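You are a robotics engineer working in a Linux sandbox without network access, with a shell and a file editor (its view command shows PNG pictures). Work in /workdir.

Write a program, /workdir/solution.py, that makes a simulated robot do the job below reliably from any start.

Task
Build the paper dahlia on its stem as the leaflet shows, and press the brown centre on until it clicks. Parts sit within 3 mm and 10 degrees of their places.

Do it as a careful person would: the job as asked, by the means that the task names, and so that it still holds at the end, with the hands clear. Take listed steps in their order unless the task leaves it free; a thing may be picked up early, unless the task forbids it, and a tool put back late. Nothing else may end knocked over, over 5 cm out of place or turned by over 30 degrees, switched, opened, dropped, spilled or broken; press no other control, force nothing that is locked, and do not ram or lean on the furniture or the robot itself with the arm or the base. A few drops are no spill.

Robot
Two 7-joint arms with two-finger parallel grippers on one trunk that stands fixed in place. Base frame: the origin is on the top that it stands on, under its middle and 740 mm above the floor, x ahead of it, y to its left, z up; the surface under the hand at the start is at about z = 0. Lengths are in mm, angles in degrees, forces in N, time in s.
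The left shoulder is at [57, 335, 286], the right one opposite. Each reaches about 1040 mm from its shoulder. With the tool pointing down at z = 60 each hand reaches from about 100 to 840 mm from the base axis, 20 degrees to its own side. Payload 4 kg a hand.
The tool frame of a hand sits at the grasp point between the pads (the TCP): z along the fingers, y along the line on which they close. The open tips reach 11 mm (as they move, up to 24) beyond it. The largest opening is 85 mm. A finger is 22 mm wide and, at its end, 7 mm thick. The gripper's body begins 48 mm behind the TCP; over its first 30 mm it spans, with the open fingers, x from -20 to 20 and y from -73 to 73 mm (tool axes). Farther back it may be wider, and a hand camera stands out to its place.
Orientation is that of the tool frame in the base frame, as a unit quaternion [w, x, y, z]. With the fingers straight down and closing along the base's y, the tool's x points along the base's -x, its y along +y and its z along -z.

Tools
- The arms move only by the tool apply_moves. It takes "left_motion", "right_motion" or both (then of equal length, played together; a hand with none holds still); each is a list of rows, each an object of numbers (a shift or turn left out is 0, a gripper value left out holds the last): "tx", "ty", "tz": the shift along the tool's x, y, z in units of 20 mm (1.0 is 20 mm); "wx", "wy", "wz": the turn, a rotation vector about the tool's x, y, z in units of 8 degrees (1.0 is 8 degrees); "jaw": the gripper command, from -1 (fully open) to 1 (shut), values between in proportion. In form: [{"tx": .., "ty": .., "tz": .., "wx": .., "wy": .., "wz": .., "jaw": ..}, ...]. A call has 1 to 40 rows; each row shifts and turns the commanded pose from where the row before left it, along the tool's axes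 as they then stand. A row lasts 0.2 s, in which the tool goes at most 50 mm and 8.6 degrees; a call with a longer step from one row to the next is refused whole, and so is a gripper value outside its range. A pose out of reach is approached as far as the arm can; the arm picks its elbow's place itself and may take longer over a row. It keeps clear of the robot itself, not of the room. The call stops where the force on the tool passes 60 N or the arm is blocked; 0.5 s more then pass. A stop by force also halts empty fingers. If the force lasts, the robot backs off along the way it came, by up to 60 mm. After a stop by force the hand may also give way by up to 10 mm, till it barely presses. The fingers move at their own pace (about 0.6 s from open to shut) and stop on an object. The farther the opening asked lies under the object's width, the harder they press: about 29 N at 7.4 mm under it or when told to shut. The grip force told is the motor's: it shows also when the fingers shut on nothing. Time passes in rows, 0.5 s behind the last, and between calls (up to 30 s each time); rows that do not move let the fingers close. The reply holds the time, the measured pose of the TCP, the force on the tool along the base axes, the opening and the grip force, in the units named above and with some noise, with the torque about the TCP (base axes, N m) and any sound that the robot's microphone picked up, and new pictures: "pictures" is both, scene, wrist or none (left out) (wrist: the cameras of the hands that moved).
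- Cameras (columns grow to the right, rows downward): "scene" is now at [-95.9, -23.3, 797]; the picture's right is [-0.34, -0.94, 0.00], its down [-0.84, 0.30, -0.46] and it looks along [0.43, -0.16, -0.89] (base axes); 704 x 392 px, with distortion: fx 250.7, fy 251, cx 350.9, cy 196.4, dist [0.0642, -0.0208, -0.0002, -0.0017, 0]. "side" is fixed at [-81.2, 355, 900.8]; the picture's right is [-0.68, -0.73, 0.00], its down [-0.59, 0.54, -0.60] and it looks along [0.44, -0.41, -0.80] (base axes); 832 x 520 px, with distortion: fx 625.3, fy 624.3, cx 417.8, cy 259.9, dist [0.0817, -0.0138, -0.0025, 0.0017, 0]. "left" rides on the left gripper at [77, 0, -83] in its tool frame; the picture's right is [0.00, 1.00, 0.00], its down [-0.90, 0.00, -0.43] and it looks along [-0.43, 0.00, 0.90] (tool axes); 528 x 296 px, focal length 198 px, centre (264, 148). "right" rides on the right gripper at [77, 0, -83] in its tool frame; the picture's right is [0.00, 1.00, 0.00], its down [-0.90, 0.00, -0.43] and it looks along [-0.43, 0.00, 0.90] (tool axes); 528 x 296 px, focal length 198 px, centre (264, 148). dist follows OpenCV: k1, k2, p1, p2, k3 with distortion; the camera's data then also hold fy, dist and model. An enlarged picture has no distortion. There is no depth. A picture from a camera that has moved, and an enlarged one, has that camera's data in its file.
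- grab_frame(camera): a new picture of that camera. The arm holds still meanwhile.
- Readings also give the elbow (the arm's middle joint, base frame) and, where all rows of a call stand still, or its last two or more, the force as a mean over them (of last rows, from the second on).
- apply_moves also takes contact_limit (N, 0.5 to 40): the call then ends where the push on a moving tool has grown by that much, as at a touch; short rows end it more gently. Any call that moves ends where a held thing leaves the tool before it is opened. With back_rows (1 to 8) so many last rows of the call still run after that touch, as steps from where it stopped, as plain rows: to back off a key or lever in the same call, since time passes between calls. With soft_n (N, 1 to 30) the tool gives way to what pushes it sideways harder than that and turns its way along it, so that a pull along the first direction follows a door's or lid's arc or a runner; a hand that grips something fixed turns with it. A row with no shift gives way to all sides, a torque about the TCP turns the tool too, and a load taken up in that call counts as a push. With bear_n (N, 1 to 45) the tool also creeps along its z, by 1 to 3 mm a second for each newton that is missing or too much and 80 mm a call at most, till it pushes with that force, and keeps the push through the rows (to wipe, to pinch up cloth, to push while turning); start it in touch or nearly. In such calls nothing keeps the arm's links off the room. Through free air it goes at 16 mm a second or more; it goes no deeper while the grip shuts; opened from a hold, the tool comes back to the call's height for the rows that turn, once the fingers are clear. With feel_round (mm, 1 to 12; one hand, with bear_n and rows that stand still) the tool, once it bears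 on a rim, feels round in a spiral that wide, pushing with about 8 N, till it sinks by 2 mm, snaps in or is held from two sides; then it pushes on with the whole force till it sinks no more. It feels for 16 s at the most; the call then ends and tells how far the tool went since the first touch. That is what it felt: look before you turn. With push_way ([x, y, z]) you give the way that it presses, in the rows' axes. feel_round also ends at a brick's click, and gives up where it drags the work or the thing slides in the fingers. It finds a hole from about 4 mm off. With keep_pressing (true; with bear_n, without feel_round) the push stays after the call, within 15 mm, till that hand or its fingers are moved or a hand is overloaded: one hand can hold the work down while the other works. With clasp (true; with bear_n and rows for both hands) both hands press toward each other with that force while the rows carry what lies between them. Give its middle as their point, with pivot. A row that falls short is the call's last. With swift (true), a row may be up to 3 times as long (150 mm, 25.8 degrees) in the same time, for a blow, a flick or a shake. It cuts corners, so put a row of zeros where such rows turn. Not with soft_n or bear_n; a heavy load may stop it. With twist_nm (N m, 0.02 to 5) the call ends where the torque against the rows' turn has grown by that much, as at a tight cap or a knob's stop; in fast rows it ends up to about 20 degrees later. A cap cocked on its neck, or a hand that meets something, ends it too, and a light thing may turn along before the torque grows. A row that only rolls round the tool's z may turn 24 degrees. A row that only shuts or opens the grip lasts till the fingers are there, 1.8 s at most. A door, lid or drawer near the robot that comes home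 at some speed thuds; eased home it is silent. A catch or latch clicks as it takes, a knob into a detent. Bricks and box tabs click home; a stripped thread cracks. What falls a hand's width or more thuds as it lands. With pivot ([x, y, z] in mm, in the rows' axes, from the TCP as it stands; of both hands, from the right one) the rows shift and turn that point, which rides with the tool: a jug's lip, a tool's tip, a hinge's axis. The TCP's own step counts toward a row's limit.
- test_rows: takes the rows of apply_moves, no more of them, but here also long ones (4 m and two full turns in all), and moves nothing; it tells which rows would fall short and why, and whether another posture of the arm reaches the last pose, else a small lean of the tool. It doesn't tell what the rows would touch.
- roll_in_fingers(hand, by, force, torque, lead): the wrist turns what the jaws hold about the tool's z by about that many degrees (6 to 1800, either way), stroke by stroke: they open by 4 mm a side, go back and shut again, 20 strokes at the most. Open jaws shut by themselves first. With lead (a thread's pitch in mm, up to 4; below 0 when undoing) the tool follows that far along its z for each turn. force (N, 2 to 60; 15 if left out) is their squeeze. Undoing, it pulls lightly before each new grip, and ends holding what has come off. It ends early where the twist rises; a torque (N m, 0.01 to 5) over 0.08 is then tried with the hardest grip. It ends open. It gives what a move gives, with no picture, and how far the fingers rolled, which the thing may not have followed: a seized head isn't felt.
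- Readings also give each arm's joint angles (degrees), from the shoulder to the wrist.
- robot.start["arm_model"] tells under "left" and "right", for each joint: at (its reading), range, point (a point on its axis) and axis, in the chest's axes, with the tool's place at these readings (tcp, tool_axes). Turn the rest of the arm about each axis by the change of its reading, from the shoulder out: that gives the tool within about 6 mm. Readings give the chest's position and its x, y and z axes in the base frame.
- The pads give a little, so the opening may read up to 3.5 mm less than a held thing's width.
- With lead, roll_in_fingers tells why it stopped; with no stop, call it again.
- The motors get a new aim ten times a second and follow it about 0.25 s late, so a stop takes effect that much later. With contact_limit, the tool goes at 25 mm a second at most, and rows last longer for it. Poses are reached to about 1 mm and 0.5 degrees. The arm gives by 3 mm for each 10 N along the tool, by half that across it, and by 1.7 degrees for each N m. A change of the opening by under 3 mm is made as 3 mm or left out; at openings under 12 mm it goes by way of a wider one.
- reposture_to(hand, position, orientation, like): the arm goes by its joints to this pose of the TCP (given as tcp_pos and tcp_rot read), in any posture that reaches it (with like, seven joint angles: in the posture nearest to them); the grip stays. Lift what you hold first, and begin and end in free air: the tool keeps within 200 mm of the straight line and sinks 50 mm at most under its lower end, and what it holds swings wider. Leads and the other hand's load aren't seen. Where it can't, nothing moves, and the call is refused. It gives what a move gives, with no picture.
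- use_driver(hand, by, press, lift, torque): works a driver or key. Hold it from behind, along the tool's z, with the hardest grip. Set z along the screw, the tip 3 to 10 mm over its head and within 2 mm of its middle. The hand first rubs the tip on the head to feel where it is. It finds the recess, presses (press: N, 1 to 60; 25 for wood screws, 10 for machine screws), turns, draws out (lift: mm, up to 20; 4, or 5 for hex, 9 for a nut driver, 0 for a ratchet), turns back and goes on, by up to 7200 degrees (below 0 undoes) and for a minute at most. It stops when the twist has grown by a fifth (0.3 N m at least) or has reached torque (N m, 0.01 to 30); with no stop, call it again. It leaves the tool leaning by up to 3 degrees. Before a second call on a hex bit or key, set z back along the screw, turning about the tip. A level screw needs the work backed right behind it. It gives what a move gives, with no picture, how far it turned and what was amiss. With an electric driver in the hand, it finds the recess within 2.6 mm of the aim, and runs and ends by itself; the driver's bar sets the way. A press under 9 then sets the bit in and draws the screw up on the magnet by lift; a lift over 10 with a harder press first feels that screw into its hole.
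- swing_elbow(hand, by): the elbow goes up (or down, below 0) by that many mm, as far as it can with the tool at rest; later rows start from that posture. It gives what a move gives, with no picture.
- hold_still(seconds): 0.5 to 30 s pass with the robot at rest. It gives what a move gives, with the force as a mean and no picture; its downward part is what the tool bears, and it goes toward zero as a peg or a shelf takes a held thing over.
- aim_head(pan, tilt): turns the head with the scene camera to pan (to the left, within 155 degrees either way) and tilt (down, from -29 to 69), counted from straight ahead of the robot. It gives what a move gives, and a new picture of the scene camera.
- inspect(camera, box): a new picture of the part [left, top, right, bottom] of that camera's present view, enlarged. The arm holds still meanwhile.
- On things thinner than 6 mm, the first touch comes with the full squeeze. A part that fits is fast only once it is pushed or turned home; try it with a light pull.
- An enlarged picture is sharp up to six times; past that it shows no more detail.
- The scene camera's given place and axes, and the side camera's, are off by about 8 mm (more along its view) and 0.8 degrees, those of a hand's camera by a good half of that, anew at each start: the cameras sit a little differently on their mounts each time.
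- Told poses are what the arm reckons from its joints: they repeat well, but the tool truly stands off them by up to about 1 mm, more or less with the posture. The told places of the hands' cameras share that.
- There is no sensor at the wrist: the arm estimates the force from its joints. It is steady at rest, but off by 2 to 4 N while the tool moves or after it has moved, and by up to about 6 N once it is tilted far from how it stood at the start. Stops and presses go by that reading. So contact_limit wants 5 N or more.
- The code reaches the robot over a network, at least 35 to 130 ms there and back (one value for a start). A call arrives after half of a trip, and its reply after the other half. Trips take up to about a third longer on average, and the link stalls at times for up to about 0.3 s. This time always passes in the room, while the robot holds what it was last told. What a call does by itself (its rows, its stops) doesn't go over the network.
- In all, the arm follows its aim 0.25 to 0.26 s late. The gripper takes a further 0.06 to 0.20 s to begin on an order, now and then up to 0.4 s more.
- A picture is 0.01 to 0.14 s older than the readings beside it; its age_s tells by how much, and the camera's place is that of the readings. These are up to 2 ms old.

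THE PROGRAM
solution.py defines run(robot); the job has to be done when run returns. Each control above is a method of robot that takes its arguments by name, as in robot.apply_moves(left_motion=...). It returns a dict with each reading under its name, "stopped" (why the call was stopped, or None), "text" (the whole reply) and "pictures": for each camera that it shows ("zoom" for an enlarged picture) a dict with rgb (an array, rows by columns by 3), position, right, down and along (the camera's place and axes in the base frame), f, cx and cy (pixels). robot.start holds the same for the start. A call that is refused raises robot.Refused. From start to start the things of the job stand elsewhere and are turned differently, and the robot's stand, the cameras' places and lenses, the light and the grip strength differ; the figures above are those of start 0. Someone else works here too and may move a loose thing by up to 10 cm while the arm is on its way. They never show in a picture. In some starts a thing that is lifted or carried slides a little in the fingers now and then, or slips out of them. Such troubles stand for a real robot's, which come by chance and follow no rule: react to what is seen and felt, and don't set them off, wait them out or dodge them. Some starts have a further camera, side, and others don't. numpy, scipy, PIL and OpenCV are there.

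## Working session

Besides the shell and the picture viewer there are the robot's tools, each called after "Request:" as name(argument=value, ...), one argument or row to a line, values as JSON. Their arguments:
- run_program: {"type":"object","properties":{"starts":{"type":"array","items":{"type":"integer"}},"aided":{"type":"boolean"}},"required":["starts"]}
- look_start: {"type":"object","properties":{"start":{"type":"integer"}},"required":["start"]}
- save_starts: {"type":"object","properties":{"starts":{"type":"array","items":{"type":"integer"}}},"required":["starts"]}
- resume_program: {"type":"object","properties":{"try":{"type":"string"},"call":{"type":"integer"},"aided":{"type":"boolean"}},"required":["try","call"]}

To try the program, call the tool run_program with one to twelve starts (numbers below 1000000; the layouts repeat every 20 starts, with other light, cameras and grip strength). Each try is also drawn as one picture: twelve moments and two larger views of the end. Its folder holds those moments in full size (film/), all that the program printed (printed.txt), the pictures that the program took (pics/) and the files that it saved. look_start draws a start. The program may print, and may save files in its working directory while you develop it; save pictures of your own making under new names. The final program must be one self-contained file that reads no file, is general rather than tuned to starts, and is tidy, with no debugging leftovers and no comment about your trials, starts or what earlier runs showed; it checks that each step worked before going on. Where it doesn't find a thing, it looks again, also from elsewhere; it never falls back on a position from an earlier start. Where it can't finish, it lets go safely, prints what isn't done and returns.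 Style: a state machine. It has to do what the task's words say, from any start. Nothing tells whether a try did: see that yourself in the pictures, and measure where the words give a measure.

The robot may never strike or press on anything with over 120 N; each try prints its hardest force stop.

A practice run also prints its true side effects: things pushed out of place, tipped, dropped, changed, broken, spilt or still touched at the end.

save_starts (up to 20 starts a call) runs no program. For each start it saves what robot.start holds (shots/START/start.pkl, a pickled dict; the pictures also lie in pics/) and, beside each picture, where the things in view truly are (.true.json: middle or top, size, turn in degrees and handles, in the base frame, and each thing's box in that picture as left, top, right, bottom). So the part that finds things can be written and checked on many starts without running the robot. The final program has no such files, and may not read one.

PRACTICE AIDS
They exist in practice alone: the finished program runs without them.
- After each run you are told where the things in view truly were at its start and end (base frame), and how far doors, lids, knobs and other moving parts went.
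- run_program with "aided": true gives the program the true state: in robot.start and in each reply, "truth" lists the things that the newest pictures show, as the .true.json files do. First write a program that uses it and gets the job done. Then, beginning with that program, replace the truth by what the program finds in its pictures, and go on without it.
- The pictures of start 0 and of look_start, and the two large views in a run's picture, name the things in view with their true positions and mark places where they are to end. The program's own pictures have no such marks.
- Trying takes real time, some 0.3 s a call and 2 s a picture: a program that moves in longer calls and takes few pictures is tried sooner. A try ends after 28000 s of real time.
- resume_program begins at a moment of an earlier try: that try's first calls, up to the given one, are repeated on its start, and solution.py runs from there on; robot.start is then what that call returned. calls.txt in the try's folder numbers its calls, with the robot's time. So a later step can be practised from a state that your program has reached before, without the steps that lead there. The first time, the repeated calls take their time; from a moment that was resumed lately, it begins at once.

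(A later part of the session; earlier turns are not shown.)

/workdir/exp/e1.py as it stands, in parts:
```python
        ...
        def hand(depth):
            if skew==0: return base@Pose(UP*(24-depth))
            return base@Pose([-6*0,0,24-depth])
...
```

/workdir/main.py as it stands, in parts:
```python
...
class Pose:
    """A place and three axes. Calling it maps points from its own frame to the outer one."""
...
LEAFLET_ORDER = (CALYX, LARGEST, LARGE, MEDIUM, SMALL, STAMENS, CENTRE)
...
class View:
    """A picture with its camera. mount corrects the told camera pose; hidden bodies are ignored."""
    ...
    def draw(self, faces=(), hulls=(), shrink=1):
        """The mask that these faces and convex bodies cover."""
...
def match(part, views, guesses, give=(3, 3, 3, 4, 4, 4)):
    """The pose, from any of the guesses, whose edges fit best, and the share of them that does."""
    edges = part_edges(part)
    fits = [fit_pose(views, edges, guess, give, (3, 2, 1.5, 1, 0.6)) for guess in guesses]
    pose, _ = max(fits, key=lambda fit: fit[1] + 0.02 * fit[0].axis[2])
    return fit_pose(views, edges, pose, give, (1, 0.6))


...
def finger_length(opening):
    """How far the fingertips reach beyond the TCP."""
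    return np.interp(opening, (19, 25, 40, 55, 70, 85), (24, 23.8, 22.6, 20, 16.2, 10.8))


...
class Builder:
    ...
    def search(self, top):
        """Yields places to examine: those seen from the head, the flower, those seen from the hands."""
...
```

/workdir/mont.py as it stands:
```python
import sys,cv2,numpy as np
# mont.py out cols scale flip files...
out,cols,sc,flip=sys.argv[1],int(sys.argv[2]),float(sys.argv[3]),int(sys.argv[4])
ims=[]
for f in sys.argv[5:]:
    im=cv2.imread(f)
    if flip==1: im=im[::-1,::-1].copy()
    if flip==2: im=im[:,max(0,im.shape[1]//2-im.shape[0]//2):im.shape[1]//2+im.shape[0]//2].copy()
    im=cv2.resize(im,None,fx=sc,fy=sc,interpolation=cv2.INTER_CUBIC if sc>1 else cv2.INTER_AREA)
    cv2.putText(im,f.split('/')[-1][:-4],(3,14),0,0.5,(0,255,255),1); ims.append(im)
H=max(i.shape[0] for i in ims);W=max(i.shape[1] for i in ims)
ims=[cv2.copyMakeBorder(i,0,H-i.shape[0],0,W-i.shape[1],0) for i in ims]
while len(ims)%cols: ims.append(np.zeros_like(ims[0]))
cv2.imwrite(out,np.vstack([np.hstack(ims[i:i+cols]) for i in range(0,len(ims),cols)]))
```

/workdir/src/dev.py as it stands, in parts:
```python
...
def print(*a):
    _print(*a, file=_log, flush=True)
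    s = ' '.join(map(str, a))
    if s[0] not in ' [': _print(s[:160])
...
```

Request:
run_program(
  starts=[31,59,51,61,62,69,70,72,73,74,75,76],
  aided=true,
)

```text
start 31: the program ran to its end; ended at 685 s after 511 calls; force stops 0; side effects: none; picture: runs/018_start31/film.png
truly, at the start (base frame, mm): calyx middle [246.0, -233.0, 14.0], turned -11.0 degrees; largest petal ring middle [427.0, 112.0, 16.0], turned -173.0 degrees; large petal ring middle [452.0, -247.0, 20.0], turned 180.0 degrees; medium petal ring middle [235.0, 305.0, 21.0], turned 179.0 degrees; small petal ring middle [203.0, 88.0, 23.0], turned -163.0 degrees; stamen ring middle [229.0, -368.0, 21.0], turned -89.0 degrees; flower centre middle [373.0, 248.0, 23.0], turned 175.0 degrees; dahlia leaflet middle [638.0, -65.0, 133.0], turned -92.0 degrees; dahlia stem stand middle [315.0, -75.0, 86.0], turned -90.0 degrees; dahlia project board middle [360.0, -75.0, 5.0], turned -90.0 degrees
truly, at the end (base frame, mm): calyx middle [315.0, -75.0, 99.0], turned -29.0 degrees; largest petal ring middle [313.0, -73.0, 110.0], turned 117.0 degrees; large petal ring middle [314.0, -77.0, 125.0], turned -90.0 degrees; medium petal ring middle [315.0, -75.0, 139.0], turned -30.0 degrees; small petal ring middle [315.0, -75.0, 150.0], turned -149.0 degrees; stamen ring middle [315.0, -75.0, 156.0], turned -126.0 degrees; flower centre middle [315.0, -75.0, 168.0], turned 85.0 degrees
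medium petal ring, grasp: the fingers do not get deep enough
The dahlia is built and its centre has clicked on.

start 59: the program ran to its end; ended at 694 s after 521 calls; force stops 0; side effects: none; picture: runs/018_start59/film.png
truly, at the start (base frame, mm): calyx middle [375.0, -364.0, 14.0], turned 155.0 degrees; largest petal ring middle [415.0, 152.0, 16.0], turned -90.0 degrees; large petal ring middle [447.0, -208.0, 20.0], turned -179.0 degrees; medium petal ring middle [204.0, 247.0, 22.0], turned 87.0 degrees; small petal ring middle [270.0, 125.0, 25.0], turned -90.0 degrees; stamen ring middle [195.0, -333.0, 15.0], turned 74.0 degrees; flower centre middle [496.0, 300.0, 23.0], turned 89.0 degrees; dahlia leaflet middle [632.0, -14.0, 133.0], turned -91.0 degrees; dahlia stem stand middle [315.0, -25.0, 86.0], turned -90.0 degrees; dahlia project board middle [360.0, -25.0, 5.0], turned -90.0 degrees
truly, at the end (base frame, mm): calyx middle [315.0, -24.0, 99.0], turned -91.0 degrees; largest petal ring middle [312.0, -27.0, 110.0], turned -143.0 degrees; large petal ring middle [315.0, -28.0, 125.0], turned -92.0 degrees; medium petal ring middle [315.0, -24.0, 139.0], turned -92.0 degrees; small petal ring middle [315.0, -25.0, 150.0], turned -31.0 degrees; stamen ring middle [315.0, -25.0, 156.0], turned -127.0 degrees; flower centre middle [315.0, -25.0, 168.0], turned -6.0 degrees
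The dahlia is built and its centre has clicked on.

start 51: the program ran to its end; ended at 621 s after 488 calls; force stops 0; side effects: none; picture: runs/018_start51/film.png
truly, at the start (base frame, mm): calyx middle [246.0, -233.0, 14.0], turned -11.0 degrees; largest petal ring middle [427.0, 112.0, 16.0], turned -173.0 degrees; large petal ring middle [452.0, -247.0, 20.0], turned 180.0 degrees; medium petal ring middle [235.0, 305.0, 21.0], turned 179.0 degrees; small petal ring middle [203.0, 88.0, 23.0], turned -163.0 degrees; stamen ring middle [229.0, -368.0, 21.0], turned -89.0 degrees; flower centre middle [373.0, 248.0, 23.0], turned 175.0 degrees; dahlia leaflet middle [638.0, -64.0, 133.0], turned -92.0 degrees; dahlia stem stand middle [315.0, -75.0, 86.0], turned -90.0 degrees; dahlia project board middle [360.0, -75.0, 5.0], turned -90.0 degrees
truly, at the end (base frame, mm): calyx middle [315.0, -74.0, 99.0], turned -30.0 degrees; largest petal ring middle [314.0, -72.0, 110.0], turned 117.0 degrees; large petal ring middle [315.0, -77.0, 125.0], turned -89.0 degrees; medium petal ring middle [315.0, -75.0, 139.0], turned 30.0 degrees; small petal ring middle [315.0, -75.0, 150.0], turned -150.0 degrees; stamen ring middle [315.0, -75.0, 156.0], turned -125.0 degrees; flower centre middle [315.0, -75.0, 168.0], turned 83.0 degrees
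The dahlia is built and its centre has clicked on.

start 61: the program ran to its end; ended at 705 s after 550 calls; force stops 0; side effects: none; picture: runs/018_start61/film.png
truly, at the start (base frame, mm): calyx middle [242.0, -314.0, 14.0], turned -177.0 degrees; largest petal ring middle [415.0, 102.0, 16.0], turned -90.0 degrees; large petal ring middle [443.0, -264.0, 20.0], turned 95.0 degrees; medium petal ring middle [319.0, 256.0, 24.0], turned -96.0 degrees; small petal ring middle [200.0, 78.0, 22.0], turned -44.0 degrees; stamen ring middle [234.0, -426.0, 21.0], turned -118.0 degrees; flower centre middle [491.0, 215.0, 23.0], turned 5.0 degrees; dahlia leaflet middle [644.0, -98.0, 133.0], turned -91.0 degrees; dahlia project board middle [360.0, -75.0, 5.0], turned -90.0 degrees; dahlia stem stand middle [315.0, -75.0, 86.0], turned -90.0 degrees
truly, at the end (base frame, mm): calyx middle [315.0, -75.0, 99.0], turned 151.0 degrees; largest petal ring middle [312.0, -74.0, 110.0], turned 168.0 degrees; large petal ring middle [312.0, -74.0, 125.0], turned 168.0 degrees; medium petal ring middle [315.0, -74.0, 139.0], turned 151.0 degrees; small petal ring middle [315.0, -74.0, 150.0], turned -30.0 degrees; stamen ring middle [315.0, -74.0, 156.0], turned 18.0 degrees; flower centre middle [315.0, -75.0, 168.0], turned -94.0 degrees
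small petal ring, thread: it does not slide down the pin
small petal ring, thread: it does not slide down the pin
small petal ring, thread: it does not slide down the pin
small petal ring, thread: it does not slide down the pin
The dahlia is built and its centre has clicked on.

start 62: the program ran to its end; ended at 663 s after 482 calls; force stops 0; side effects: none; picture: runs/018_start62/film.png
truly, at the start (base frame, mm): calyx middle [197.0, -232.0, 14.0], turned 94.0 degrees; largest petal ring middle [365.0, 202.0, 16.0], turned -90.0 degrees; large petal ring middle [372.0, -187.0, 20.0], turned -90.0 degrees; medium petal ring middle [200.0, 331.0, 24.0], turned 16.0 degrees; small petal ring middle [220.0, 175.0, 25.0], turned -90.0 degrees; stamen ring middle [200.0, -340.0, 21.0], turned -95.0 degrees; flower centre middle [447.0, 329.0, 23.0], turned -56.0 degrees; dahlia leaflet middle [584.0, 60.0, 133.0], turned -90.0 degrees; dahlia stem stand middle [265.0, 25.0, 86.0], turned -90.0 degrees; dahlia project board middle [310.0, 25.0, 5.0], turned -90.0 degrees
truly, at the end (base frame, mm): calyx middle [265.0, 25.0, 99.0], turned 88.0 degrees; largest petal ring middle [262.0, 26.0, 110.0], turned 166.0 degrees; large petal ring middle [267.0, 26.0, 125.0], turned 11.0 degrees; medium petal ring middle [265.0, 25.0, 139.0], turned 29.0 degrees; small petal ring middle [265.0, 25.0, 150.0], turned -91.0 degrees; stamen ring middle [264.0, 25.0, 156.0], turned -163.0 degrees; flower centre middle [265.0, 25.0, 168.0], turned 162.0 degrees
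brown centre, align: the left arm was stopped: stopped in row 8 (left hand): the held thing left the tool; the commanded pose is now the measured one
The dahlia is built and its centre has clicked on.

start 69: the program ran to its end; ended at 664 s after 513 calls; force stops 0; side effects: none; picture: runs/018_start69/film.png
truly, at the start (base frame, mm): calyx middle [252.0, -164.0, 14.0], turned -13.0 degrees; largest petal ring middle [412.0, 144.0, 16.0], turned 92.0 degrees; large petal ring middle [422.0, -237.0, 20.0], turned -90.0 degrees; medium petal ring middle [251.0, 282.0, 24.0], turned 167.0 degrees; small petal ring middle [241.0, 144.0, 25.0], turned 95.0 degrees; stamen ring middle [196.0, -306.0, 15.0], turned 158.0 degrees; flower centre middle [477.0, 298.0, 23.0], turned -164.0 degrees; dahlia leaflet middle [630.0, -24.0, 133.0], turned -91.0 degrees; dahlia stem stand middle [315.0, -25.0, 86.0], turned -90.0 degrees; dahlia project board middle [360.0, -25.0, 5.0], turned -90.0 degrees
truly, at the end (base frame, mm): calyx middle [315.0, -24.0, 99.0], turned -30.0 degrees; largest petal ring middle [318.0, -23.0, 110.0], turned 14.0 degrees; large petal ring middle [317.0, -24.0, 125.0], turned 11.0 degrees; medium petal ring middle [315.0, -24.0, 139.0], turned -148.0 degrees; small petal ring middle [315.0, -25.0, 150.0], turned 148.0 degrees; stamen ring middle [315.0, -24.0, 156.0], turned -18.0 degrees; flower centre middle [315.0, -25.0, 168.0], turned 100.0 degrees
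The dahlia is built and its centre has clicked on.

start 70: the program ran to its end; ended at 622 s after 480 calls; force stops 0; side effects: none; picture: runs/018_start70/film.png
truly, at the start (base frame, mm): calyx middle [192.0, -276.0, 14.0], turned -7.0 degrees; largest petal ring middle [365.0, 52.0, 16.0], turned -90.0 degrees; large petal ring middle [372.0, -337.0, 20.0], turned -90.0 degrees; medium petal ring middle [251.0, 230.0, 24.0], turned 2.0 degrees; small petal ring middle [220.0, 25.0, 25.0], turned -90.0 degrees; stamen ring middle [252.0, -436.0, 21.0], turned 94.0 degrees; flower centre middle [356.0, 242.0, 23.0], turned -4.0 degrees; dahlia leaflet middle [584.0, -143.0, 133.0], turned -88.0 degrees; dahlia project board middle [310.0, -125.0, 5.0], turned -90.0 degrees; dahlia stem stand middle [265.0, -125.0, 86.0], turned -90.0 degrees
truly, at the end (base frame, mm): calyx middle [265.0, -125.0, 99.0], turned -149.0 degrees; largest petal ring middle [262.0, -126.0, 110.0], turned -143.0 degrees; large petal ring middle [267.0, -124.0, 125.0], turned 12.0 degrees; medium petal ring middle [265.0, -125.0, 139.0], turned 29.0 degrees; small petal ring middle [265.0, -125.0, 150.0], turned -30.0 degrees; stamen ring middle [265.0, -125.0, 156.0], turned -127.0 degrees; flower centre middle [265.0, -125.0, 168.0], turned -103.0 degrees
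The dahlia is built and its centre has clicked on.

start 72: the program ran to its end; ended at 589 s after 480 calls; force stops 0; side effects: none; picture: runs/018_start72/film.png
truly, at the start (base frame, mm): calyx middle [254.0, -299.0, 14.0], turned 116.0 degrees; largest petal ring middle [415.0, 52.0, 16.0], turned -90.0 degrees; large petal ring middle [433.0, -321.0, 20.0], turned 151.0 degrees; medium petal ring middle [243.0, 204.0, 24.0], turned 54.0 degrees; small petal ring middle [211.0, 16.0, 25.0], turned 102.0 degrees; stamen ring middle [215.0, -434.0, 21.0], turned 159.0 degrees; flower centre middle [464.0, 241.0, 23.0], turned -15.0 degrees; dahlia leaflet middle [639.0, -149.0, 133.0], turned -90.0 degrees; dahlia stem stand middle [315.0, -125.0, 86.0], turned -90.0 degrees; dahlia project board middle [360.0, -125.0, 5.0], turned -90.0 degrees
truly, at the end (base frame, mm): calyx middle [315.0, -125.0, 99.0], turned 89.0 degrees; largest petal ring middle [312.0, -126.0, 110.0], turned -143.0 degrees; large petal ring middle [315.0, -127.0, 125.0], turned -91.0 degrees; medium petal ring middle [315.0, -125.0, 139.0], turned 90.0 degrees; small petal ring middle [314.0, -125.0, 150.0], turned 148.0 degrees; stamen ring middle [315.0, -125.0, 156.0], turned -55.0 degrees; flower centre middle [315.0, -125.0, 168.0], turned -113.0 degrees
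The dahlia is built and its centre has clicked on.

start 73: the program ran to its end; ended at 659 s after 513 calls; force stops 0; side effects: none; picture: runs/018_start73/film.png
truly, at the start (base frame, mm): calyx middle [259.0, -186.0, 14.0], turned 149.0 degrees; largest petal ring middle [415.0, 152.0, 16.0], turned -90.0 degrees; large petal ring middle [422.0, -237.0, 20.0], turned -90.0 degrees; medium petal ring middle [202.0, 289.0, 22.0], turned 59.0 degrees; small petal ring middle [280.0, 124.0, 25.0], turned -90.0 degrees; stamen ring middle [224.0, -304.0, 21.0], turned 71.0 degrees; flower centre middle [508.0, 283.0, 23.0], turned 116.0 degrees; dahlia leaflet middle [631.0, -37.0, 133.0], turned -88.0 degrees; dahlia stem stand middle [315.0, -25.0, 86.0], turned -90.0 degrees; dahlia project board middle [360.0, -25.0, 5.0], turned -90.0 degrees
truly, at the end (base frame, mm): calyx middle [315.0, -25.0, 99.0], turned 90.0 degrees; largest petal ring middle [313.0, -26.0, 110.0], turned -141.0 degrees; large petal ring middle [317.0, -24.0, 125.0], turned 15.0 degrees; medium petal ring middle [315.0, -25.0, 139.0], turned -148.0 degrees; small petal ring middle [315.0, -25.0, 150.0], turned -28.0 degrees; stamen ring middle [315.0, -25.0, 156.0], turned 54.0 degrees; flower centre middle [315.0, -25.0, 168.0], turned 24.0 degrees
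The dahlia is built and its centre has clicked on.

start 74: the program ran to its end; ended at 600 s after 483 calls; force stops 0; side effects: none; picture: runs/018_start74/film.png
truly, at the start (base frame, mm): calyx middle [250.0, -138.0, 14.0], turned 36.0 degrees; largest petal ring middle [415.0, 202.0, 16.0], turned -90.0 degrees; large petal ring middle [422.0, -187.0, 20.0], turned -90.0 degrees; medium petal ring middle [231.0, 337.0, 24.0], turned 71.0 degrees; small petal ring middle [230.0, 174.0, 25.0], turned 1.0 degrees; stamen ring middle [262.0, -282.0, 21.0], turned -88.0 degrees; flower centre middle [454.0, 323.0, 23.0], turned 21.0 degrees; dahlia leaflet middle [636.0, -34.0, 133.0], turned -91.0 degrees; dahlia stem stand middle [315.0, 25.0, 86.0], turned -90.0 degrees; dahlia project board middle [360.0, 25.0, 5.0], turned -90.0 degrees
truly, at the end (base frame, mm): calyx middle [315.0, 25.0, 99.0], turned 89.0 degrees; largest petal ring middle [312.0, 26.0, 110.0], turned 167.0 degrees; large petal ring middle [317.0, 26.0, 125.0], turned 13.0 degrees; medium petal ring middle [315.0, 25.0, 139.0], turned 90.0 degrees; small petal ring middle [315.0, 25.0, 150.0], turned 30.0 degrees; stamen ring middle [315.0, 25.0, 156.0], turned -126.0 degrees; flower centre middle [315.0, 25.0, 168.0], turned -83.0 degrees
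The dahlia is built and its centre has clicked on.

start 75: the program ran to its end; ended at 647 s after 504 calls; force stops 0; side effects: none; picture: runs/018_start75/film.png
truly, at the start (base frame, mm): calyx middle [208.0, -195.0, 14.0], turned 84.0 degrees; largest petal ring middle [415.0, 152.0, 16.0], turned -90.0 degrees; large petal ring middle [436.0, -244.0, 20.0], turned -172.0 degrees; medium petal ring middle [224.0, 261.0, 24.0], turned 104.0 degrees; small petal ring middle [270.0, 125.0, 25.0], turned -90.0 degrees; stamen ring middle [238.0, -383.0, 21.0], turned -33.0 degrees; flower centre middle [372.0, 332.0, 23.0], turned -26.0 degrees; dahlia leaflet middle [638.0, -47.0, 133.0], turned -90.0 degrees; dahlia stem stand middle [315.0, -25.0, 86.0], turned -90.0 degrees; dahlia project board middle [360.0, -25.0, 5.0], turned -90.0 degrees
truly, at the end (base frame, mm): calyx middle [315.0, -25.0, 99.0], turned 29.0 degrees; largest petal ring middle [313.0, -27.0, 110.0], turned -143.0 degrees; large petal ring middle [315.0, -27.0, 125.0], turned -90.0 degrees; medium petal ring middle [315.0, -25.0, 139.0], turned 149.0 degrees; small petal ring middle [314.0, -25.0, 150.0], turned -30.0 degrees; stamen ring middle [315.0, -25.0, 156.0], turned 54.0 degrees; flower centre middle [315.0, -25.0, 168.0], turned -138.0 degrees
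stamen ring, grasp: it has moved
The dahlia is built and its centre has clicked on.

start 76: the program ran to its end; ended at 628 s after 501 calls; force stops 0; side effects: none; picture: runs/018_start76/film.png
truly, at the start (base frame, mm): calyx middle [225.0, 15.0, 14.0], turned -5.0 degrees; largest petal ring middle [415.0, 52.0, 16.0], turned -90.0 degrees; large petal ring middle [422.0, -337.0, 20.0], turned -90.0 degrees; medium petal ring middle [294.0, 262.0, 19.0], turned 176.0 degrees; small petal ring middle [425.0, 233.0, 25.0], turned -95.0 degrees; stamen ring middle [282.0, -478.0, 21.0], turned 75.0 degrees; flower centre middle [264.0, 107.0, 23.0], turned 156.0 degrees; dahlia leaflet middle [628.0, -109.0, 133.0], turned -92.0 degrees; dahlia stem stand middle [315.0, -125.0, 86.0], turned -90.0 degrees; dahlia project board middle [360.0, -125.0, 5.0], turned -90.0 degrees
truly, at the end (base frame, mm): calyx middle [315.0, -124.0, 99.0], turned -30.0 degrees; largest petal ring middle [313.0, -127.0, 110.0], turned -141.0 degrees; large petal ring middle [317.0, -124.0, 125.0], turned 13.0 degrees; medium petal ring middle [315.0, -124.0, 139.0], turned 31.0 degrees; small petal ring middle [315.0, -125.0, 150.0], turned 150.0 degrees; stamen ring middle [315.0, -124.0, 156.0], turned -162.0 degrees; flower centre middle [315.0, -125.0, 168.0], turned 88.0 degrees
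small petal ring, grasp: it has moved
The dahlia is built and its centre has clicked on.
```

```bash
cd /workdir; ls runs/018_start61 | grep -v "^d[0-9]"; grep -m2 mount runs/018_start61/log.txt; sed -n '/\[find\] small/,/\[find\] stamen/p' runs/018_start61/log.txt | cut -c1-230 | head -75; echo; grep -B6 -A14 "left the tool heard" runs/018_start62/log.txt | cut -c1-200
```

```text
calls.txt
film
film.png
log.txt
pics
printed.txt
solution.py
   mount [0.93, -0.25, 15.82, 0.03, -0.26, -0.57] stand [314.55, -76.09, 9.0] from [311.3 -77.4   9. ] share 0.85
   mount [-2.01, 0.08, -3.36, 0.43, 0.11, 0.32] stand [316.05, -74.37, 9.0] from [318.6 -76.1   9. ] share 0.88
[find] small petal ring #271 t=348.4 left
[examine] small petal ring #274 t=354.4 left
   choose right at[200.8  80.4 230. ] lean[0. 0.] yaw -79.1 wind 150 slack 217  0.0s
   d035 0.95 at[207.2  78.3   6.9] lean[ -0.1 -21.9] yaw -102.0   TRUE c[200.0, 78.0, 22.0] yaw -44.0 tilt 22 z[-15.0, 60.0]
[grasp] small petal ring #281 t=364.5 right
   choose right at[196.3  77.3  34.1] lean[ -8.3 -21.7] yaw -91.8 wind 179 slack 206 skew 8 0.1s
   d036 0.84 at[206.9  77.8   7.1] lean[ -0.7 -22.2] yaw -102.1   TRUE c[200.0, 78.0, 22.0] yaw -44.0 tilt 22 z[-15.0, 60.0]
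   feel [ 13.5  -5.7 -33.9] left 0.9 [192.2  78.3  42.4]
     #294 t=382.5 apply_moves stopped=stopped in row 5 (right hand): touch heard=None [194.8, 77.4, 36.7] [-0.3, -0.6, -1.7] w 24.8 []
     #296 t=384.6 apply_moves stopped=stopped in row 3 (right hand): touch heard=None [195.0, 76.8, 36.6] [-0.2, -0.7, -2.2] w 24.8 []
   feel [ 3.  -1.2 -7.3] left 2.5 [195.   76.8  36.6]
[lift] small petal ring #298 t=386.5 right
   d037 0.77 at[207.9  77.4 201.3] lean[ -4.2 -24.4] yaw -102.0 | rel at[ -4.8   0.9 -31. ] lean[2.3 4.9] yaw -11.1 w 20.0  TRUE c[200.0, 79.0, 216.0] yaw -44.0 tilt 25 z[177.0, 255.0]
   d038 0.81 at[208.7  75.  199.3] lean[ -6.8 -24.6] yaw -102.6 | rel at[ -2.8   1.  -33.4] lean[2.6 2.3] yaw -11.2 w 20.0  TRUE c[200.0, 79.0, 216.0] yaw -44.0 tilt 25 z[177.0, 255.0]
[align] small petal ring #302 t=390.6 right
   d039 0.77 at[316.1 -74.6 173.3] lean[-0.3 -0.1] yaw -89.6 | rel at[ -2.2   1.4 -34. ] lean[2.7 1.8] yaw -10.9 w 20.0  TRUE c[315.0, -72.0, 193.0] yaw -30.0 tilt 3 z[174.0, 213.0]
   d040 0.75 at[315.6 -71.5 176.7] lean[3.1 0.3] yaw -89.6 | rel at[ -5.2   1.4 -30.3] lean[2.9 5.3] yaw -10.8 w 20.0  TRUE c[315.0, -72.0, 193.0] yaw -30.0 tilt 3 z[174.0, 213.0]
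[thread] small petal ring #307 t=398.5 right
     #308 t=404.4 apply_moves stopped=stopped in row 10 (right hand): touch heard=None [316.6, -75.0, 194.1] [-0.6, 0.0, 1.1] w 20.0 []
     #310 t=406.6 apply_moves stopped=stopped in row 5 (right hand): touch heard=None [317.1, -75.4, 194.1] [-0.7, -0.6, -0.9] w 20.0 []
   feel [ -0.   -0.  -35.3] left 22.1 [317.1 -75.4 194.1]
small petal ring, thread: it does not slide down the pin
[recover] small petal ring #310 t=406.6 right
[align] small petal ring #311 t=408.1 right
   d041 0.77 at[316.4 -74.8 174.4] lean[0.3 0. ] yaw -90.0 | rel at[ -2.4   1.3 -33.5] lean[2.6 2. ] yaw -10.8 w 20.0  TRUE c[315.0, -73.0, 194.0] yaw -30.0 tilt 4 z[174.0, 214.0]
   d042 0.77 at[316.6 -76.1 172.9] lean[-1.  -0.1] yaw -90.2 | rel at[ -1.1   1.3 -35. ] lean[2.5 0.7] yaw -11.1 w 20.0  TRUE c[315.0, -73.0, 194.0] yaw -30.0 tilt 4 z[174.0, 214.0]
[thread] small petal ring #320 t=414.8 right
     #321 t=420.5 apply_moves stopped=stopped in row 10 (right hand): touch heard=None [317.2, -75.5, 194.2] [-0.7, -1.4, -0.6] w 20.0 []
     #323 t=422.6 apply_moves stopped=stopped in row 4 (right hand): touch heard=None [316.8, -75.3, 194.4] [0.4, -0.3, -0.6] w 20.0 []
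   feel [ -0.   -0.  -36.4] left 22.8 [316.8 -75.3 194.4]
small petal ring, thread: it does not slide down the pin
[recover] small petal ring #323 t=422.6 right
[align] small petal ring #324 t=424.2 right
   d043 0.78 at[315.8 -76.8 172.5] lean[-0.7 -0. ] yaw -89.4 | rel at[ -1.5   1.7 -34.6] lean[2.6 1.1] yaw -10.8 w 20.0  TRUE c[314.0, -74.0, 193.0] yaw -29.0 tilt 3 z[173.0, 213.0]
   d044 0.77 at[315.1 -72.9 176.8] lean[3.7 0.7] yaw -89.3 | rel at[ -5.3   1.6 -30.2] lean[2.7 5.5] yaw -10.6 w 20.0  TRUE c[314.0, -74.0, 193.0] yaw -29.0 tilt 3 z[173.0, 213.0]
   d045 0.80 at[314.9 -75.8 174. ] lean[-0.1  0. ] yaw -89.9 | rel at[ -1.8   1.1 -34.3] lean[2.4 1.2] yaw -10.8 w 20.0  TRUE c[314.0, -73.0, 194.0] yaw -30.0 tilt 4 z[174.0, 214.0]
   d046 0.78 at[315.  -75.9 173.8] lean[-0.3 -0. ] yaw -89.9 | rel at[ -1.6   1.1 -34.6] lean[2.5 1. ] yaw -10.8 w 20.0  TRUE c[314.0, -73.0, 194.0] yaw -30.0 tilt 4 z[174.0, 214.0]
[thread] small petal ring #337 t=436.8 right
     #338 t=442.9 apply_moves stopped=stopped in row 11 (right hand): touch heard=None [315.6, -77.1, 194.1] [-0.3, -0.9, -0.4] w 20.0 []
     #340 t=445.0 apply_moves stopped=stopped in row 4 (right hand): touch heard=None [315.3, -76.8, 194.1] [-0.4, -1.9, -0.5] w 20.0 []
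   feel [ -0.  -0. -36.] left 21.7 [315.3 -76.8 194.1]
small petal ring, thread: it does not slide down the pin
[recover] small petal ring #340 t=445.0 right
[align] small petal ring #341 t=446.7 right
   d047 0.77 at[317.7 -73.7 174.8] lean[0.1 0.4] yaw -89.9 | rel at[ -2.2   1.5 -34. ] lean[2.1 1.5] yaw -10.8 w 20.0  TRUE c[316.0, -72.0, 195.0] yaw -30.0 tilt 4 z[174.0, 215.0]
   d048 0.75 at[317.1 -70.1 178.7] lean[4.9 1.2] yaw -89.6 | rel at[ -5.7   1.4 -30. ] lean[2.2 6.4] yaw -10.5 w 20.0  TRUE c[316.0, -72.0, 195.0] yaw -30.0 tilt 4 z[174.0, 215.0]
[thread] small petal ring #345 t=449.6 right
     #346 t=455.3 apply_moves stopped=stopped in row 11 (right hand): touch heard=None [318.4, -75.5, 194.2] [0.6, -0.4, 0.2] w 20.0 []
     #348 t=457.5 apply_moves stopped=stopped in row 5 (right hand): touch heard=None [318.4, -75.2, 194.2] [0.6, -0.5, 0.7] w 20.0 []
   feel [ -0.   -0.  -36.8] left 22.1 [318.4 -75.2 194.2]
small petal ring, thread: it does not slide down the pin
[recover] small petal ring #348 t=457.5 right
[set_down] small petal ring #349 t=459.0 right
   choose right at[ 410.4 -228.6   43.4] lean[-0.9  1.1] yaw -140.0 wind 157 slack 130  0.4s
   feel [  0.9   0.7 -46. ] left 0.2 [ 410.8 -228.3   42.6]
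[find] small petal ring #354 t=471.5 right
[examine] small petal ring #357 t=476.0 right
   choose right at[ 430.7 -231.6  230. ] lean[0. 0.] yaw 125.5 wind 250 slack 211  0.0s
   d049 0.94 at[ 415.2 -225.2    8.7] lean[-0.1 -0.4] yaw -30.0   TRUE c[414.0, -226.0, 25.0] yaw -90.0 tilt 0 z[9.0, 41.0]
[grasp] small petal ring #365 t=485.1 right
   choose right at[ 415.  -225.1   37.7] lean[-0.1 -0.4] yaw -135.0 wind 152 slack 126 skew 0 0.0s
   d050 0.92 at[ 415.1 -224.9    9.5] lean[0.  0.1] yaw -30.1   TRUE c[414.0, -226.0, 25.0] yaw -90.0 tilt 0 z[9.0, 41.0]
   feel [ -0.4  -0.3 -36.5] left 0.5 [ 415.5 -224.9   46.9]
     #383 t=508.2 apply_moves stopped=stopped in row 5 (right hand): touch heard=None [414.8, -224.4, 39.8] [-0.3, -0.8, 0.1] w 25.2 []
   feel [-0.  0. -8.] left 1.5 [ 414.8 -224.4   39.8]
[lift] small petal ring #385 t=510.1 right
   d051 0.85 at[ 413.9 -226.6  199. ] lean[0.5 1.7] yaw -29.8 | rel at[  1.4   0.2 -31.4] lean[-1.7 -0.9] yaw 105.0 w 20.0  TRUE c[414.0, -226.0, 216.0] yaw -90.0 tilt 1 z[199.0, 233.0]
[align] small petal ring #389 t=514.2 right
   d052 0.84 at[316.4 -73.6 174.2] lean[-0.6 -1.3] yaw 30.5 | rel at[  2.5   0.8 -31.3] lean[-0.4 -2. ] yaw 105.0 w 20.0  TRUE c[315.0, -73.0, 191.0] yaw -29.0 tilt 1 z[174.0, 208.0]
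   d053 0.81 at[315.7 -72.9 173.7] lean[ 0.3 -0.4] yaw 30.6 | rel at[  2.3   0.8 -31.3] lean[-0.5 -1.8] yaw 105.0 w 20.0  TRUE c[314.0, -73.0, 191.0] yaw -29.0 tilt 1 z[173.0, 208.0]
[thread] small petal ring #398 t=523.1 right
     #399 t=525.7 apply_moves stopped=stopped in row 7 (right hand): touch heard=None [314.8, -71.6, 194.3] [0.5, -1.9, 0.9] w 20.0 []
   feel [ -0.   -0.  -35.7] left 0.5 [314.8 -73.8 169.9]
[seat] small petal ring #401 t=529.8 right
   d054 0.83 at[316.3 -74.4 138.2] lean[-0.3 -0.5] yaw 30.5 | rel at[  1.9   0.8 -31.4] lean[-0.4 -2.2] yaw 105.2 w 20.0  TRUE c[315.0, -74.0, 155.0] yaw -30.0 tilt 1 z[138.0, 172.0]

   d064 0.98 at[447.  330.1   7.8] lean[-0.1 -0.4] yaw -9.8   TRUE c[447.0, 329.0, 23.0] yaw -56.0 tilt 0 z[9.0, 36.0]
   feel [  0.3  -0.3 -37.3] left -1.3 [447.  330.5  52.4]
   feel [ 0.1 -0.  -8. ] left 0.2 [446.4 330.   45.6]
[lift] brown centre #411 t=567.3 left
   d065 0.97 at[446.7 331.5 192.3] lean[ 0.1 -0.5] yaw -9.7 | rel at[ -0.4  -0.9 -37.8] lean[0.  0.4] yaw 163.8 w 23.6  TRUE c[446.0, 331.0, 207.0] yaw -56.0 tilt 0 z[194.0, 221.0]
[align] brown centre #415 t=571.7 left
     #416 t=574.1 apply_moves stopped=stopped in row 8 (left hand): the held thing left the tool heard=thud [369.5, 203.7, 231.1] [-0.1, 1.3, 0.6] w 13.7 []
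brown centre, align: the left arm was stopped: stopped in row 8 (left hand): the held thing left the tool; the commanded pose is now the measured one
[recover] brown centre #416 t=574.1 left
[find] brown centre #418 t=577.0 left
[examine] brown centre #421 t=580.9 left
   choose left at[388.9 228.8 230. ] lean[0. 0.] yaw -147.7 wind 230 slack 179  0.0s
   d066 0.97 at[382.6 226.9   8. ] lean[-0.  -0.1] yaw -14.4   TRUE c[382.0, 226.0, 23.0] yaw -106.0 tilt 0 z[9.0, 36.0]
[grasp] brown centre #429 t=590.4 left
   choose left at[382.5 227.   45.8] lean[-0.  -0.1] yaw 135.6 wind 154 slack 97 skew 0 0.1s
   d067 0.99 at[381.8 227.3   7.7] lean[-0.3 -0.2] yaw -14.6   TRUE c[382.0, 226.0, 23.0] yaw -106.0 tilt 0 z[9.0, 36.0]
   feel [  0.1  -0.1 -37.2] left -1.3 [382.2 227.9  52.2]
   feel [ 0. -0. -8.] left -0.0 [381.9 227.2  45.6]
[lift] brown centre #444 t=612.6 left
   d068 0.98 at[382.6 229.4 192. ] lean[-0.5 -0.1] yaw -15.1 | rel at[  0.1  -1.4 -37.7] lean[0.1 0.2] yaw -150.7 w 23.6  TRUE c[382.0, 228.0, 207.0] yaw -107.0 tilt 0 z[193.0, 220.0]
[align] brown centre #448 t=617.0 left
```

```bash
cd /workdir && python3 mont.py /tmp/m.png 2 1.2 0 runs/018_start61/d039*.jpg runs/018_start61/d040*.jpg runs/018_start61/d052*.jpg runs/018_start61/d050*.jpg; cat raw.py; cat shape4.py | head -80
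```

```text
import sys,pickle,cv2,numpy as np
# raw.py out cols scale half files...
out,cols,sc,half=sys.argv[1],int(sys.argv[2]),float(sys.argv[3]),int(sys.argv[4])
ims=[]
for f in sys.argv[5:]:
    d=pickle.load(open(f,'rb'))
    for v in d['views']:
        im=cv2.imdecode(v[0],1)[:,:,::-1]
        im=(255*(im/255)**.7).astype(np.uint8)
        h,w=im.shape[:2]; im=im[:,max(0,w//2-half):w//2+half]
        im=cv2.resize(im,None,fx=sc,fy=sc,interpolation=cv2.INTER_CUBIC)
        cv2.putText(im,f.split('/')[-1][:-4],(3,14),0,0.5,(0,255,255),1); ims.append(im)
H=max(i.shape[0] for i in ims);W=max(i.shape[1] for i in ims)
ims=[cv2.copyMakeBorder(i,0,H-i.shape[0],0,W-i.shape[1],0) for i in ims]
while len(ims)%cols: ims.append(np.zeros_like(ims[0]))
cv2.imwrite(out,np.vstack([np.hstack(ims[i:i+cols]) for i in range(0,len(ims),cols)]))
import sys
from t_edge import *
import main
from scipy.sparse import lil_matrix
Q={'calyx':(6,47.8, (4, 3, 1, 1, 10, 1), (3.6, 4.1, 5.7, 8.6, 10.9, 6.9, 1.1), 0.17,None),
'largest petal ring':(7, 72.7, (1, 4, 11, 8, 16, 12), (3.7, 5.9, 8.4, 13.1, 14.7, 8, 0.6),0.14, (0.92, 0.75, 0.8)),
'large petal ring':(7, 64.4, (0, 5, 19, 22, 37, 26), (3.5, 5.3, 8.4, 13.7, 13.6, 7.3, 0.9),0.15, (0.93, 0.7, 1.5)),
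'medium petal ring':(6, 57, (8, 8, 31, 47, 51, 42), (2.6, 5.1, 8.2, 15, 11.5, 6.4, 1),0.11, (0.94, 0.2, 2.6)),
'small petal ring':(6, 52.6, (2, 11, 44, 65, 80, 64), (3.1, 4.3, 6.6, 10.7, 9.4, 5.5, 1.1),0.4, (0.97, -0.2, 3.8)),
'stamen ring':(10, 31.3, (-5, 43, 57, 76, 83, 82), (2, 2, 2.6, 3.1, 2.9, 2, 1),0.38, (0.98, 0.2, 4.6))}
def fit_shape(name,data):
    fold,L,sl,hw,cup,short=Q[name]; q0=np.r_[L,sl,hw,cup,short or (1,0,0)]; sg=np.r_[3,[8]*6,[1.5]*7,.15,.04,.5,3]
    F=lambda q: petal_ring(fold,q[0],q[1:7],q[7:14],q[14],tuple(q[15:]) if short else None)
    def pts(f):
        r,t=(f[:,e].reshape(-1,3) for e in ([0,3],[1,2])); return np.vstack([r+s*(t-r) for s in (.25,.75)])
    q=q0.copy(); part=P[name]
    for reach in (1.5,1.5,1,1,1,.7,.7,.7):
        part=Part(name,part.colour,fold,F(q),HUB,part.grip); allp=pts(part.faces); M=[]
        for d in data:
            v,p=d['view'],d['pose']; pp,nn=petal_edge(v,p,part); idx=np.array([norm(allp-x).argmin() for x in pp])
            hp,hn=joined(rim_edge(v,p,*HUB[-1],30),rim_edge(v,p,HOLE_RADIUS,HUB_HEIGHT,15))
            n=np.vstack([nn,hn]); px=v.project(p(np.vstack([pp,hp]))); span=max(reach*v.scale(p.at),1.5)
            o,w=v.find_edges(px,n,span); M.append((idx,hp,n,(px*n).sum(1)+o,w,max(.3*span,.5)))
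        def res(x):
            a=pts(F(x[:18])); out=[]
            for i,(d,(idx,hp,n,seen,w,sp)) in enumerate(zip(data,M)):
                p=d['pose'].nudged(x[18+6*i:24+6*i]); e=((d['view'].project(p(np.vstack([a[idx],hp])))*n).sum(1)-seen)/sp
                out.append(np.r_[np.sign(e)*np.sqrt(w*np.log1p(e*e)*40/len(e)),(p.at[2]-d['z'])/d['sz'],lean_to(p.axis)[:2]/d['st']])
            return np.concatenate(out+[(x[:18]-q0)/sg,np.diff(x[1:7],2)/8])
        x=np.r_[q,np.zeros(6*len(data))]; n=len(res(x)); J=lil_matrix((n,len(x))); J[:,:18]=1; k=0
        for i,m in enumerate(M): J[k:k+len(m[2])+3,18+6*i:24+6*i]=1; k+=len(m[2])+3
        x=least_squares(res,x,jac_sparsity=J,x_scale=np.r_[sg/3,np.ones(6*len(data))],max_nfev=12).x; q=x[:18]
        for i,d in enumerate(data): d['pose']=d['pose'].nudged(x[18+6*i:24+6*i])
    part=Part(name,part.colour,fold,F(q),HUB,part.grip)
    r=[fit_pose([d['view']],part_edges(part),d['pose'],(2,2,2,5,5,5),(2,1,.6)) for d in data]
    print(name,len(data),'petal_ring(%d, %.1f, %s, %s, %.2f, %s)'%(fold,q[0],tuple(np.round(q[1:7]).astype(int).tolist()),tuple(np.round(q[7:14],1).tolist()),q[14],tuple(np.round(q[15:],3).tolist())),'R %.1f H %.1f'%(part.radius,part.height))
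    print('  share',np.round([s for p,s in r],2).tolist()); print('  dz',np.array([p.at[2]-d['z'] for (p,s),d in zip(r,data) if d['sz']<5]))
if __name__=='__main__':
  for name in Q:
    if not any(name.startswith(a+' ') or name==a for a in sys.argv[1:]): continue
    data=[]
    for s in S:
        if s['part']!=name: continue
        view,hand,part=load(s); c,yaw,tilt,z=s['truth']
        p,share=fit_pose([view],part_edges(part),Pose(s['at'],turn(*s['lean'],0)).spun(s['yaw']),(2,2,2,5,5,5),(3,2,1,.6))
        if share<.55 or abs(p.tilt-tilt)>2.5 or (tilt<5 and abs(wrap(p.yaw-yaw,part.period))>1.6): continue
        flat=s['state'] in('grasp','verify') and tilt==0
        data.append(dict(view=view,pose=p,z=z[0] if flat else c[2]-round(part.height)/2,sz=.8 if flat else 1.3 if tilt<3 else 99,st=.5 if flat else 1.2 if tilt<2 else 99))
    fit_shape(name,data)
```

View /tmp/m.png

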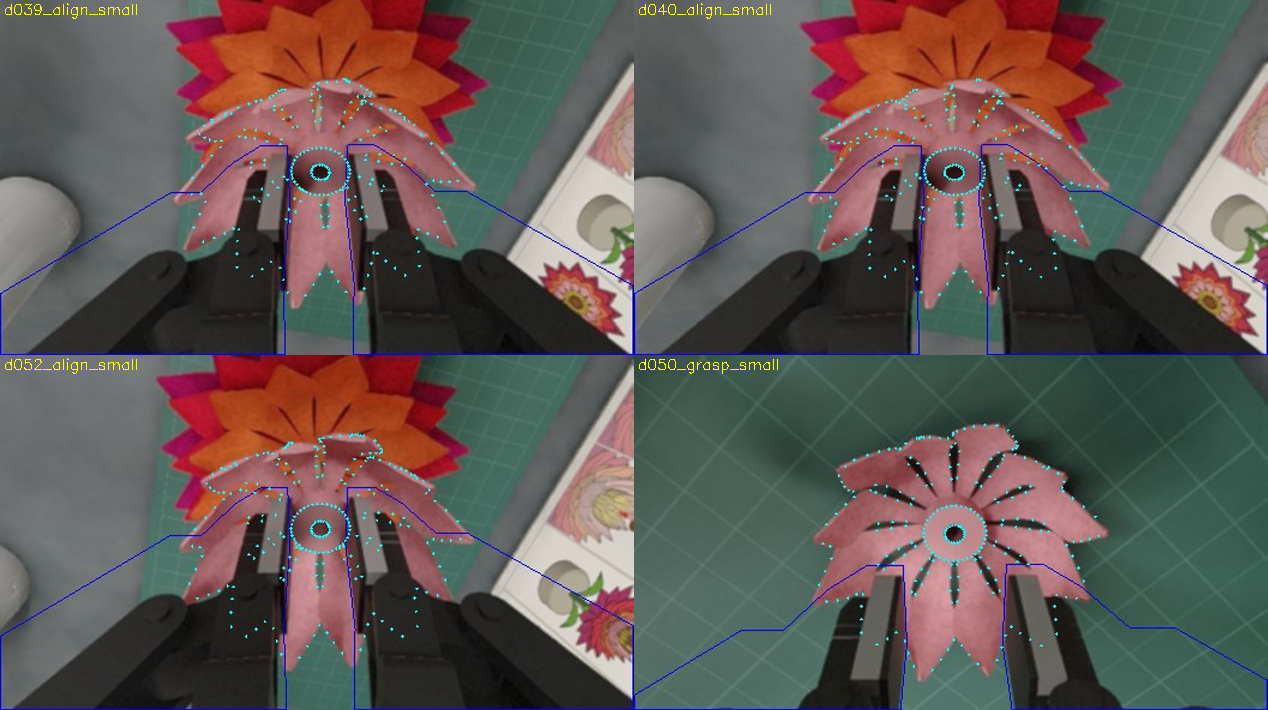

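```bash
cd /workdir && cat > t_held.py <<'E'
import glob,pickle,sys,re
from main import *
import main
np.set_printoptions(precision=1,suppress=True,linewidth=200)
P={p.name:p for p in LEAFLET_ORDER}
def load(f,k=0,rehide=False):
    d=pickle.load(open(f,'rb')); png,pic,mount,hidden=d['views'][k]
    pic=dict(pic,rgb=cv2.imdecode(png,1))
    return d,pic,mount,hidden
if __name__=='__main__':
    for name,part in P.items():
        e=[]
        for f in sorted(glob.glob('runs/01[78]*/d*_align_%s.pkl'%name.split()[0])):
            d=pickle.load(open(f,'rb')); t=d['truth']
            if d['share']<.62: continue
            p=Pose(*d['pose']); pts=p(part.points)
            e.append((np.mean([pts[:,2].min(),pts[:,2].max()])-np.mean(t['foot_top_z']), p.tilt-t['tilt']))
        e=np.array(e); print(name,len(e),'z err mean %.2f sd %.2f min %.1f max %.1f'%(e[:,0].mean(),e[:,0].std(),e[:,0].min(),e[:,0].max()),'tilt err sd %.1f max %.1f'%(e[:,1].std(),abs(e[:,1]).max()))
E
python3 t_held.py; grep -c "touch" runs/01[78]*/log.txt 2>/dev/null | head -0; python3 - <<'E'
import glob,re
for f in sorted(glob.glob('/workdir/runs/018*/log.txt'))+sorted(glob.glob('/workdir/runs/017*/printed.txt')):
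    st='';out=[]
    for l in open(f):
        m=re.match(r'\[(\w+)\] (.*?) #',l)
        if m: st,part=m.groups()
        if st=='thread' and 'touch' in l: out.append(part.split()[0]+':'+re.search(r', ([\d.]+)\] \[',l)[1])
    print(f.split('/')[-2],out)
E
```

```text
calyx 36 z err mean -0.24 sd 0.39 min -1.1 max 0.4 tilt err sd 0.5 max 0.9
largest petal ring 43 z err mean -0.27 sd 0.41 min -1.4 max 0.5 tilt err sd 0.4 max 0.9
large petal ring 41 z err mean -0.77 sd 0.33 min -1.4 max 0.1 tilt err sd 0.4 max 0.9
medium petal ring 37 z err mean -0.25 sd 0.38 min -1.0 max 0.4 tilt err sd 0.4 max 0.9
small petal ring 56 z err mean -2.37 sd 1.43 min -6.2 max 0.2 tilt err sd 1.4 max 3.9
stamen ring 40 z err mean -1.23 sd 0.38 min -2.4 max -0.3 tilt err sd 0.4 max 0.8
brown centre 42 z err mean -1.48 sd 0.35 min -2.3 max -0.8 tilt err sd 0.5 max 1.0
018_start31 []
018_start51 []
018_start59 []
018_start61 ['small:194.1', 'small:194.1', 'small:194.2', 'small:194.4', 'small:194.1', 'small:194.1', 'small:194.2', 'small:194.2', 'small:194.3']
018_start62 []
018_start69 []
018_start70 []
018_start72 ['small:194.1']
018_start73 []
018_start74 []
018_start75 ['large:190.7']
018_start76 []
017_start31 []
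017_start37 []
017_start38 []
017_start43 []
017_start44 []
017_start45 []
017_start48 []
017_start59 []
```

```bash
cd /workdir && cat > t_mask.py <<'E'
from t_held import *
def bodies(opening):
    tip, pad = -finger_length(opening), opening / 2
    finger = [(12, pad, tip - 1), (12, pad + 8.5, tip - 1), (9, pad + 14, tip + 8),
              (13, pad, tip + 40), (15, pad + 19, tip + 40)]
    links = [(20, pad, tip + 40), (20, pad + 22, tip + 40), (22, 5, 62), (22, 0.45 * pad + 52, 52)]
    return [np.vstack([np.multiply(body, (front, side, 1)) for front in (1, -1)])
            for body in (finger, links) for side in (1, -1)]
if __name__=='__main__':
    ims=[]
    for run,pat,w in [('018_start61','align_small',20),('018_start31','align_small',20),('018_start70','align_small',20),('018_start61','align_largest',19),('018_start72','grasp_largest',25),('018_start73','align_stamen',45.5),('018_start69','grasp_stamen',56),('018_start69','verify_largest',85)]:
        f=sorted(glob.glob('runs/%s/d*_%s.pkl'%(run,pat)))[0]
        d,pic,mount,hidden=load(f); hand=Pose(*d['hand']); v=View(pic,mount,hidden)
        im=(255*(v.image/255)**.45).astype(np.uint8)[:,:,::-1].copy()
        for m,c in ((1-v.usable,(255,0,0)),(v.draw(hulls=[hand(b) for b in bodies(w)]),(0,255,255))):
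            cv2.drawContours(im,cv2.findContours(m.astype(np.uint8),cv2.RETR_LIST,cv2.CHAIN_APPROX_NONE)[0],-1,c,1)
        ims.append(cv2.resize(im,None,fx=1.3,fy=1.3,interpolation=cv2.INTER_CUBIC))
    cv2.imwrite('/tmp/m.png',np.vstack([np.hstack(ims[i:i+2]) for i in range(0,8,2)]))
E
python3 t_mask.py
```

```text
(no output)
```

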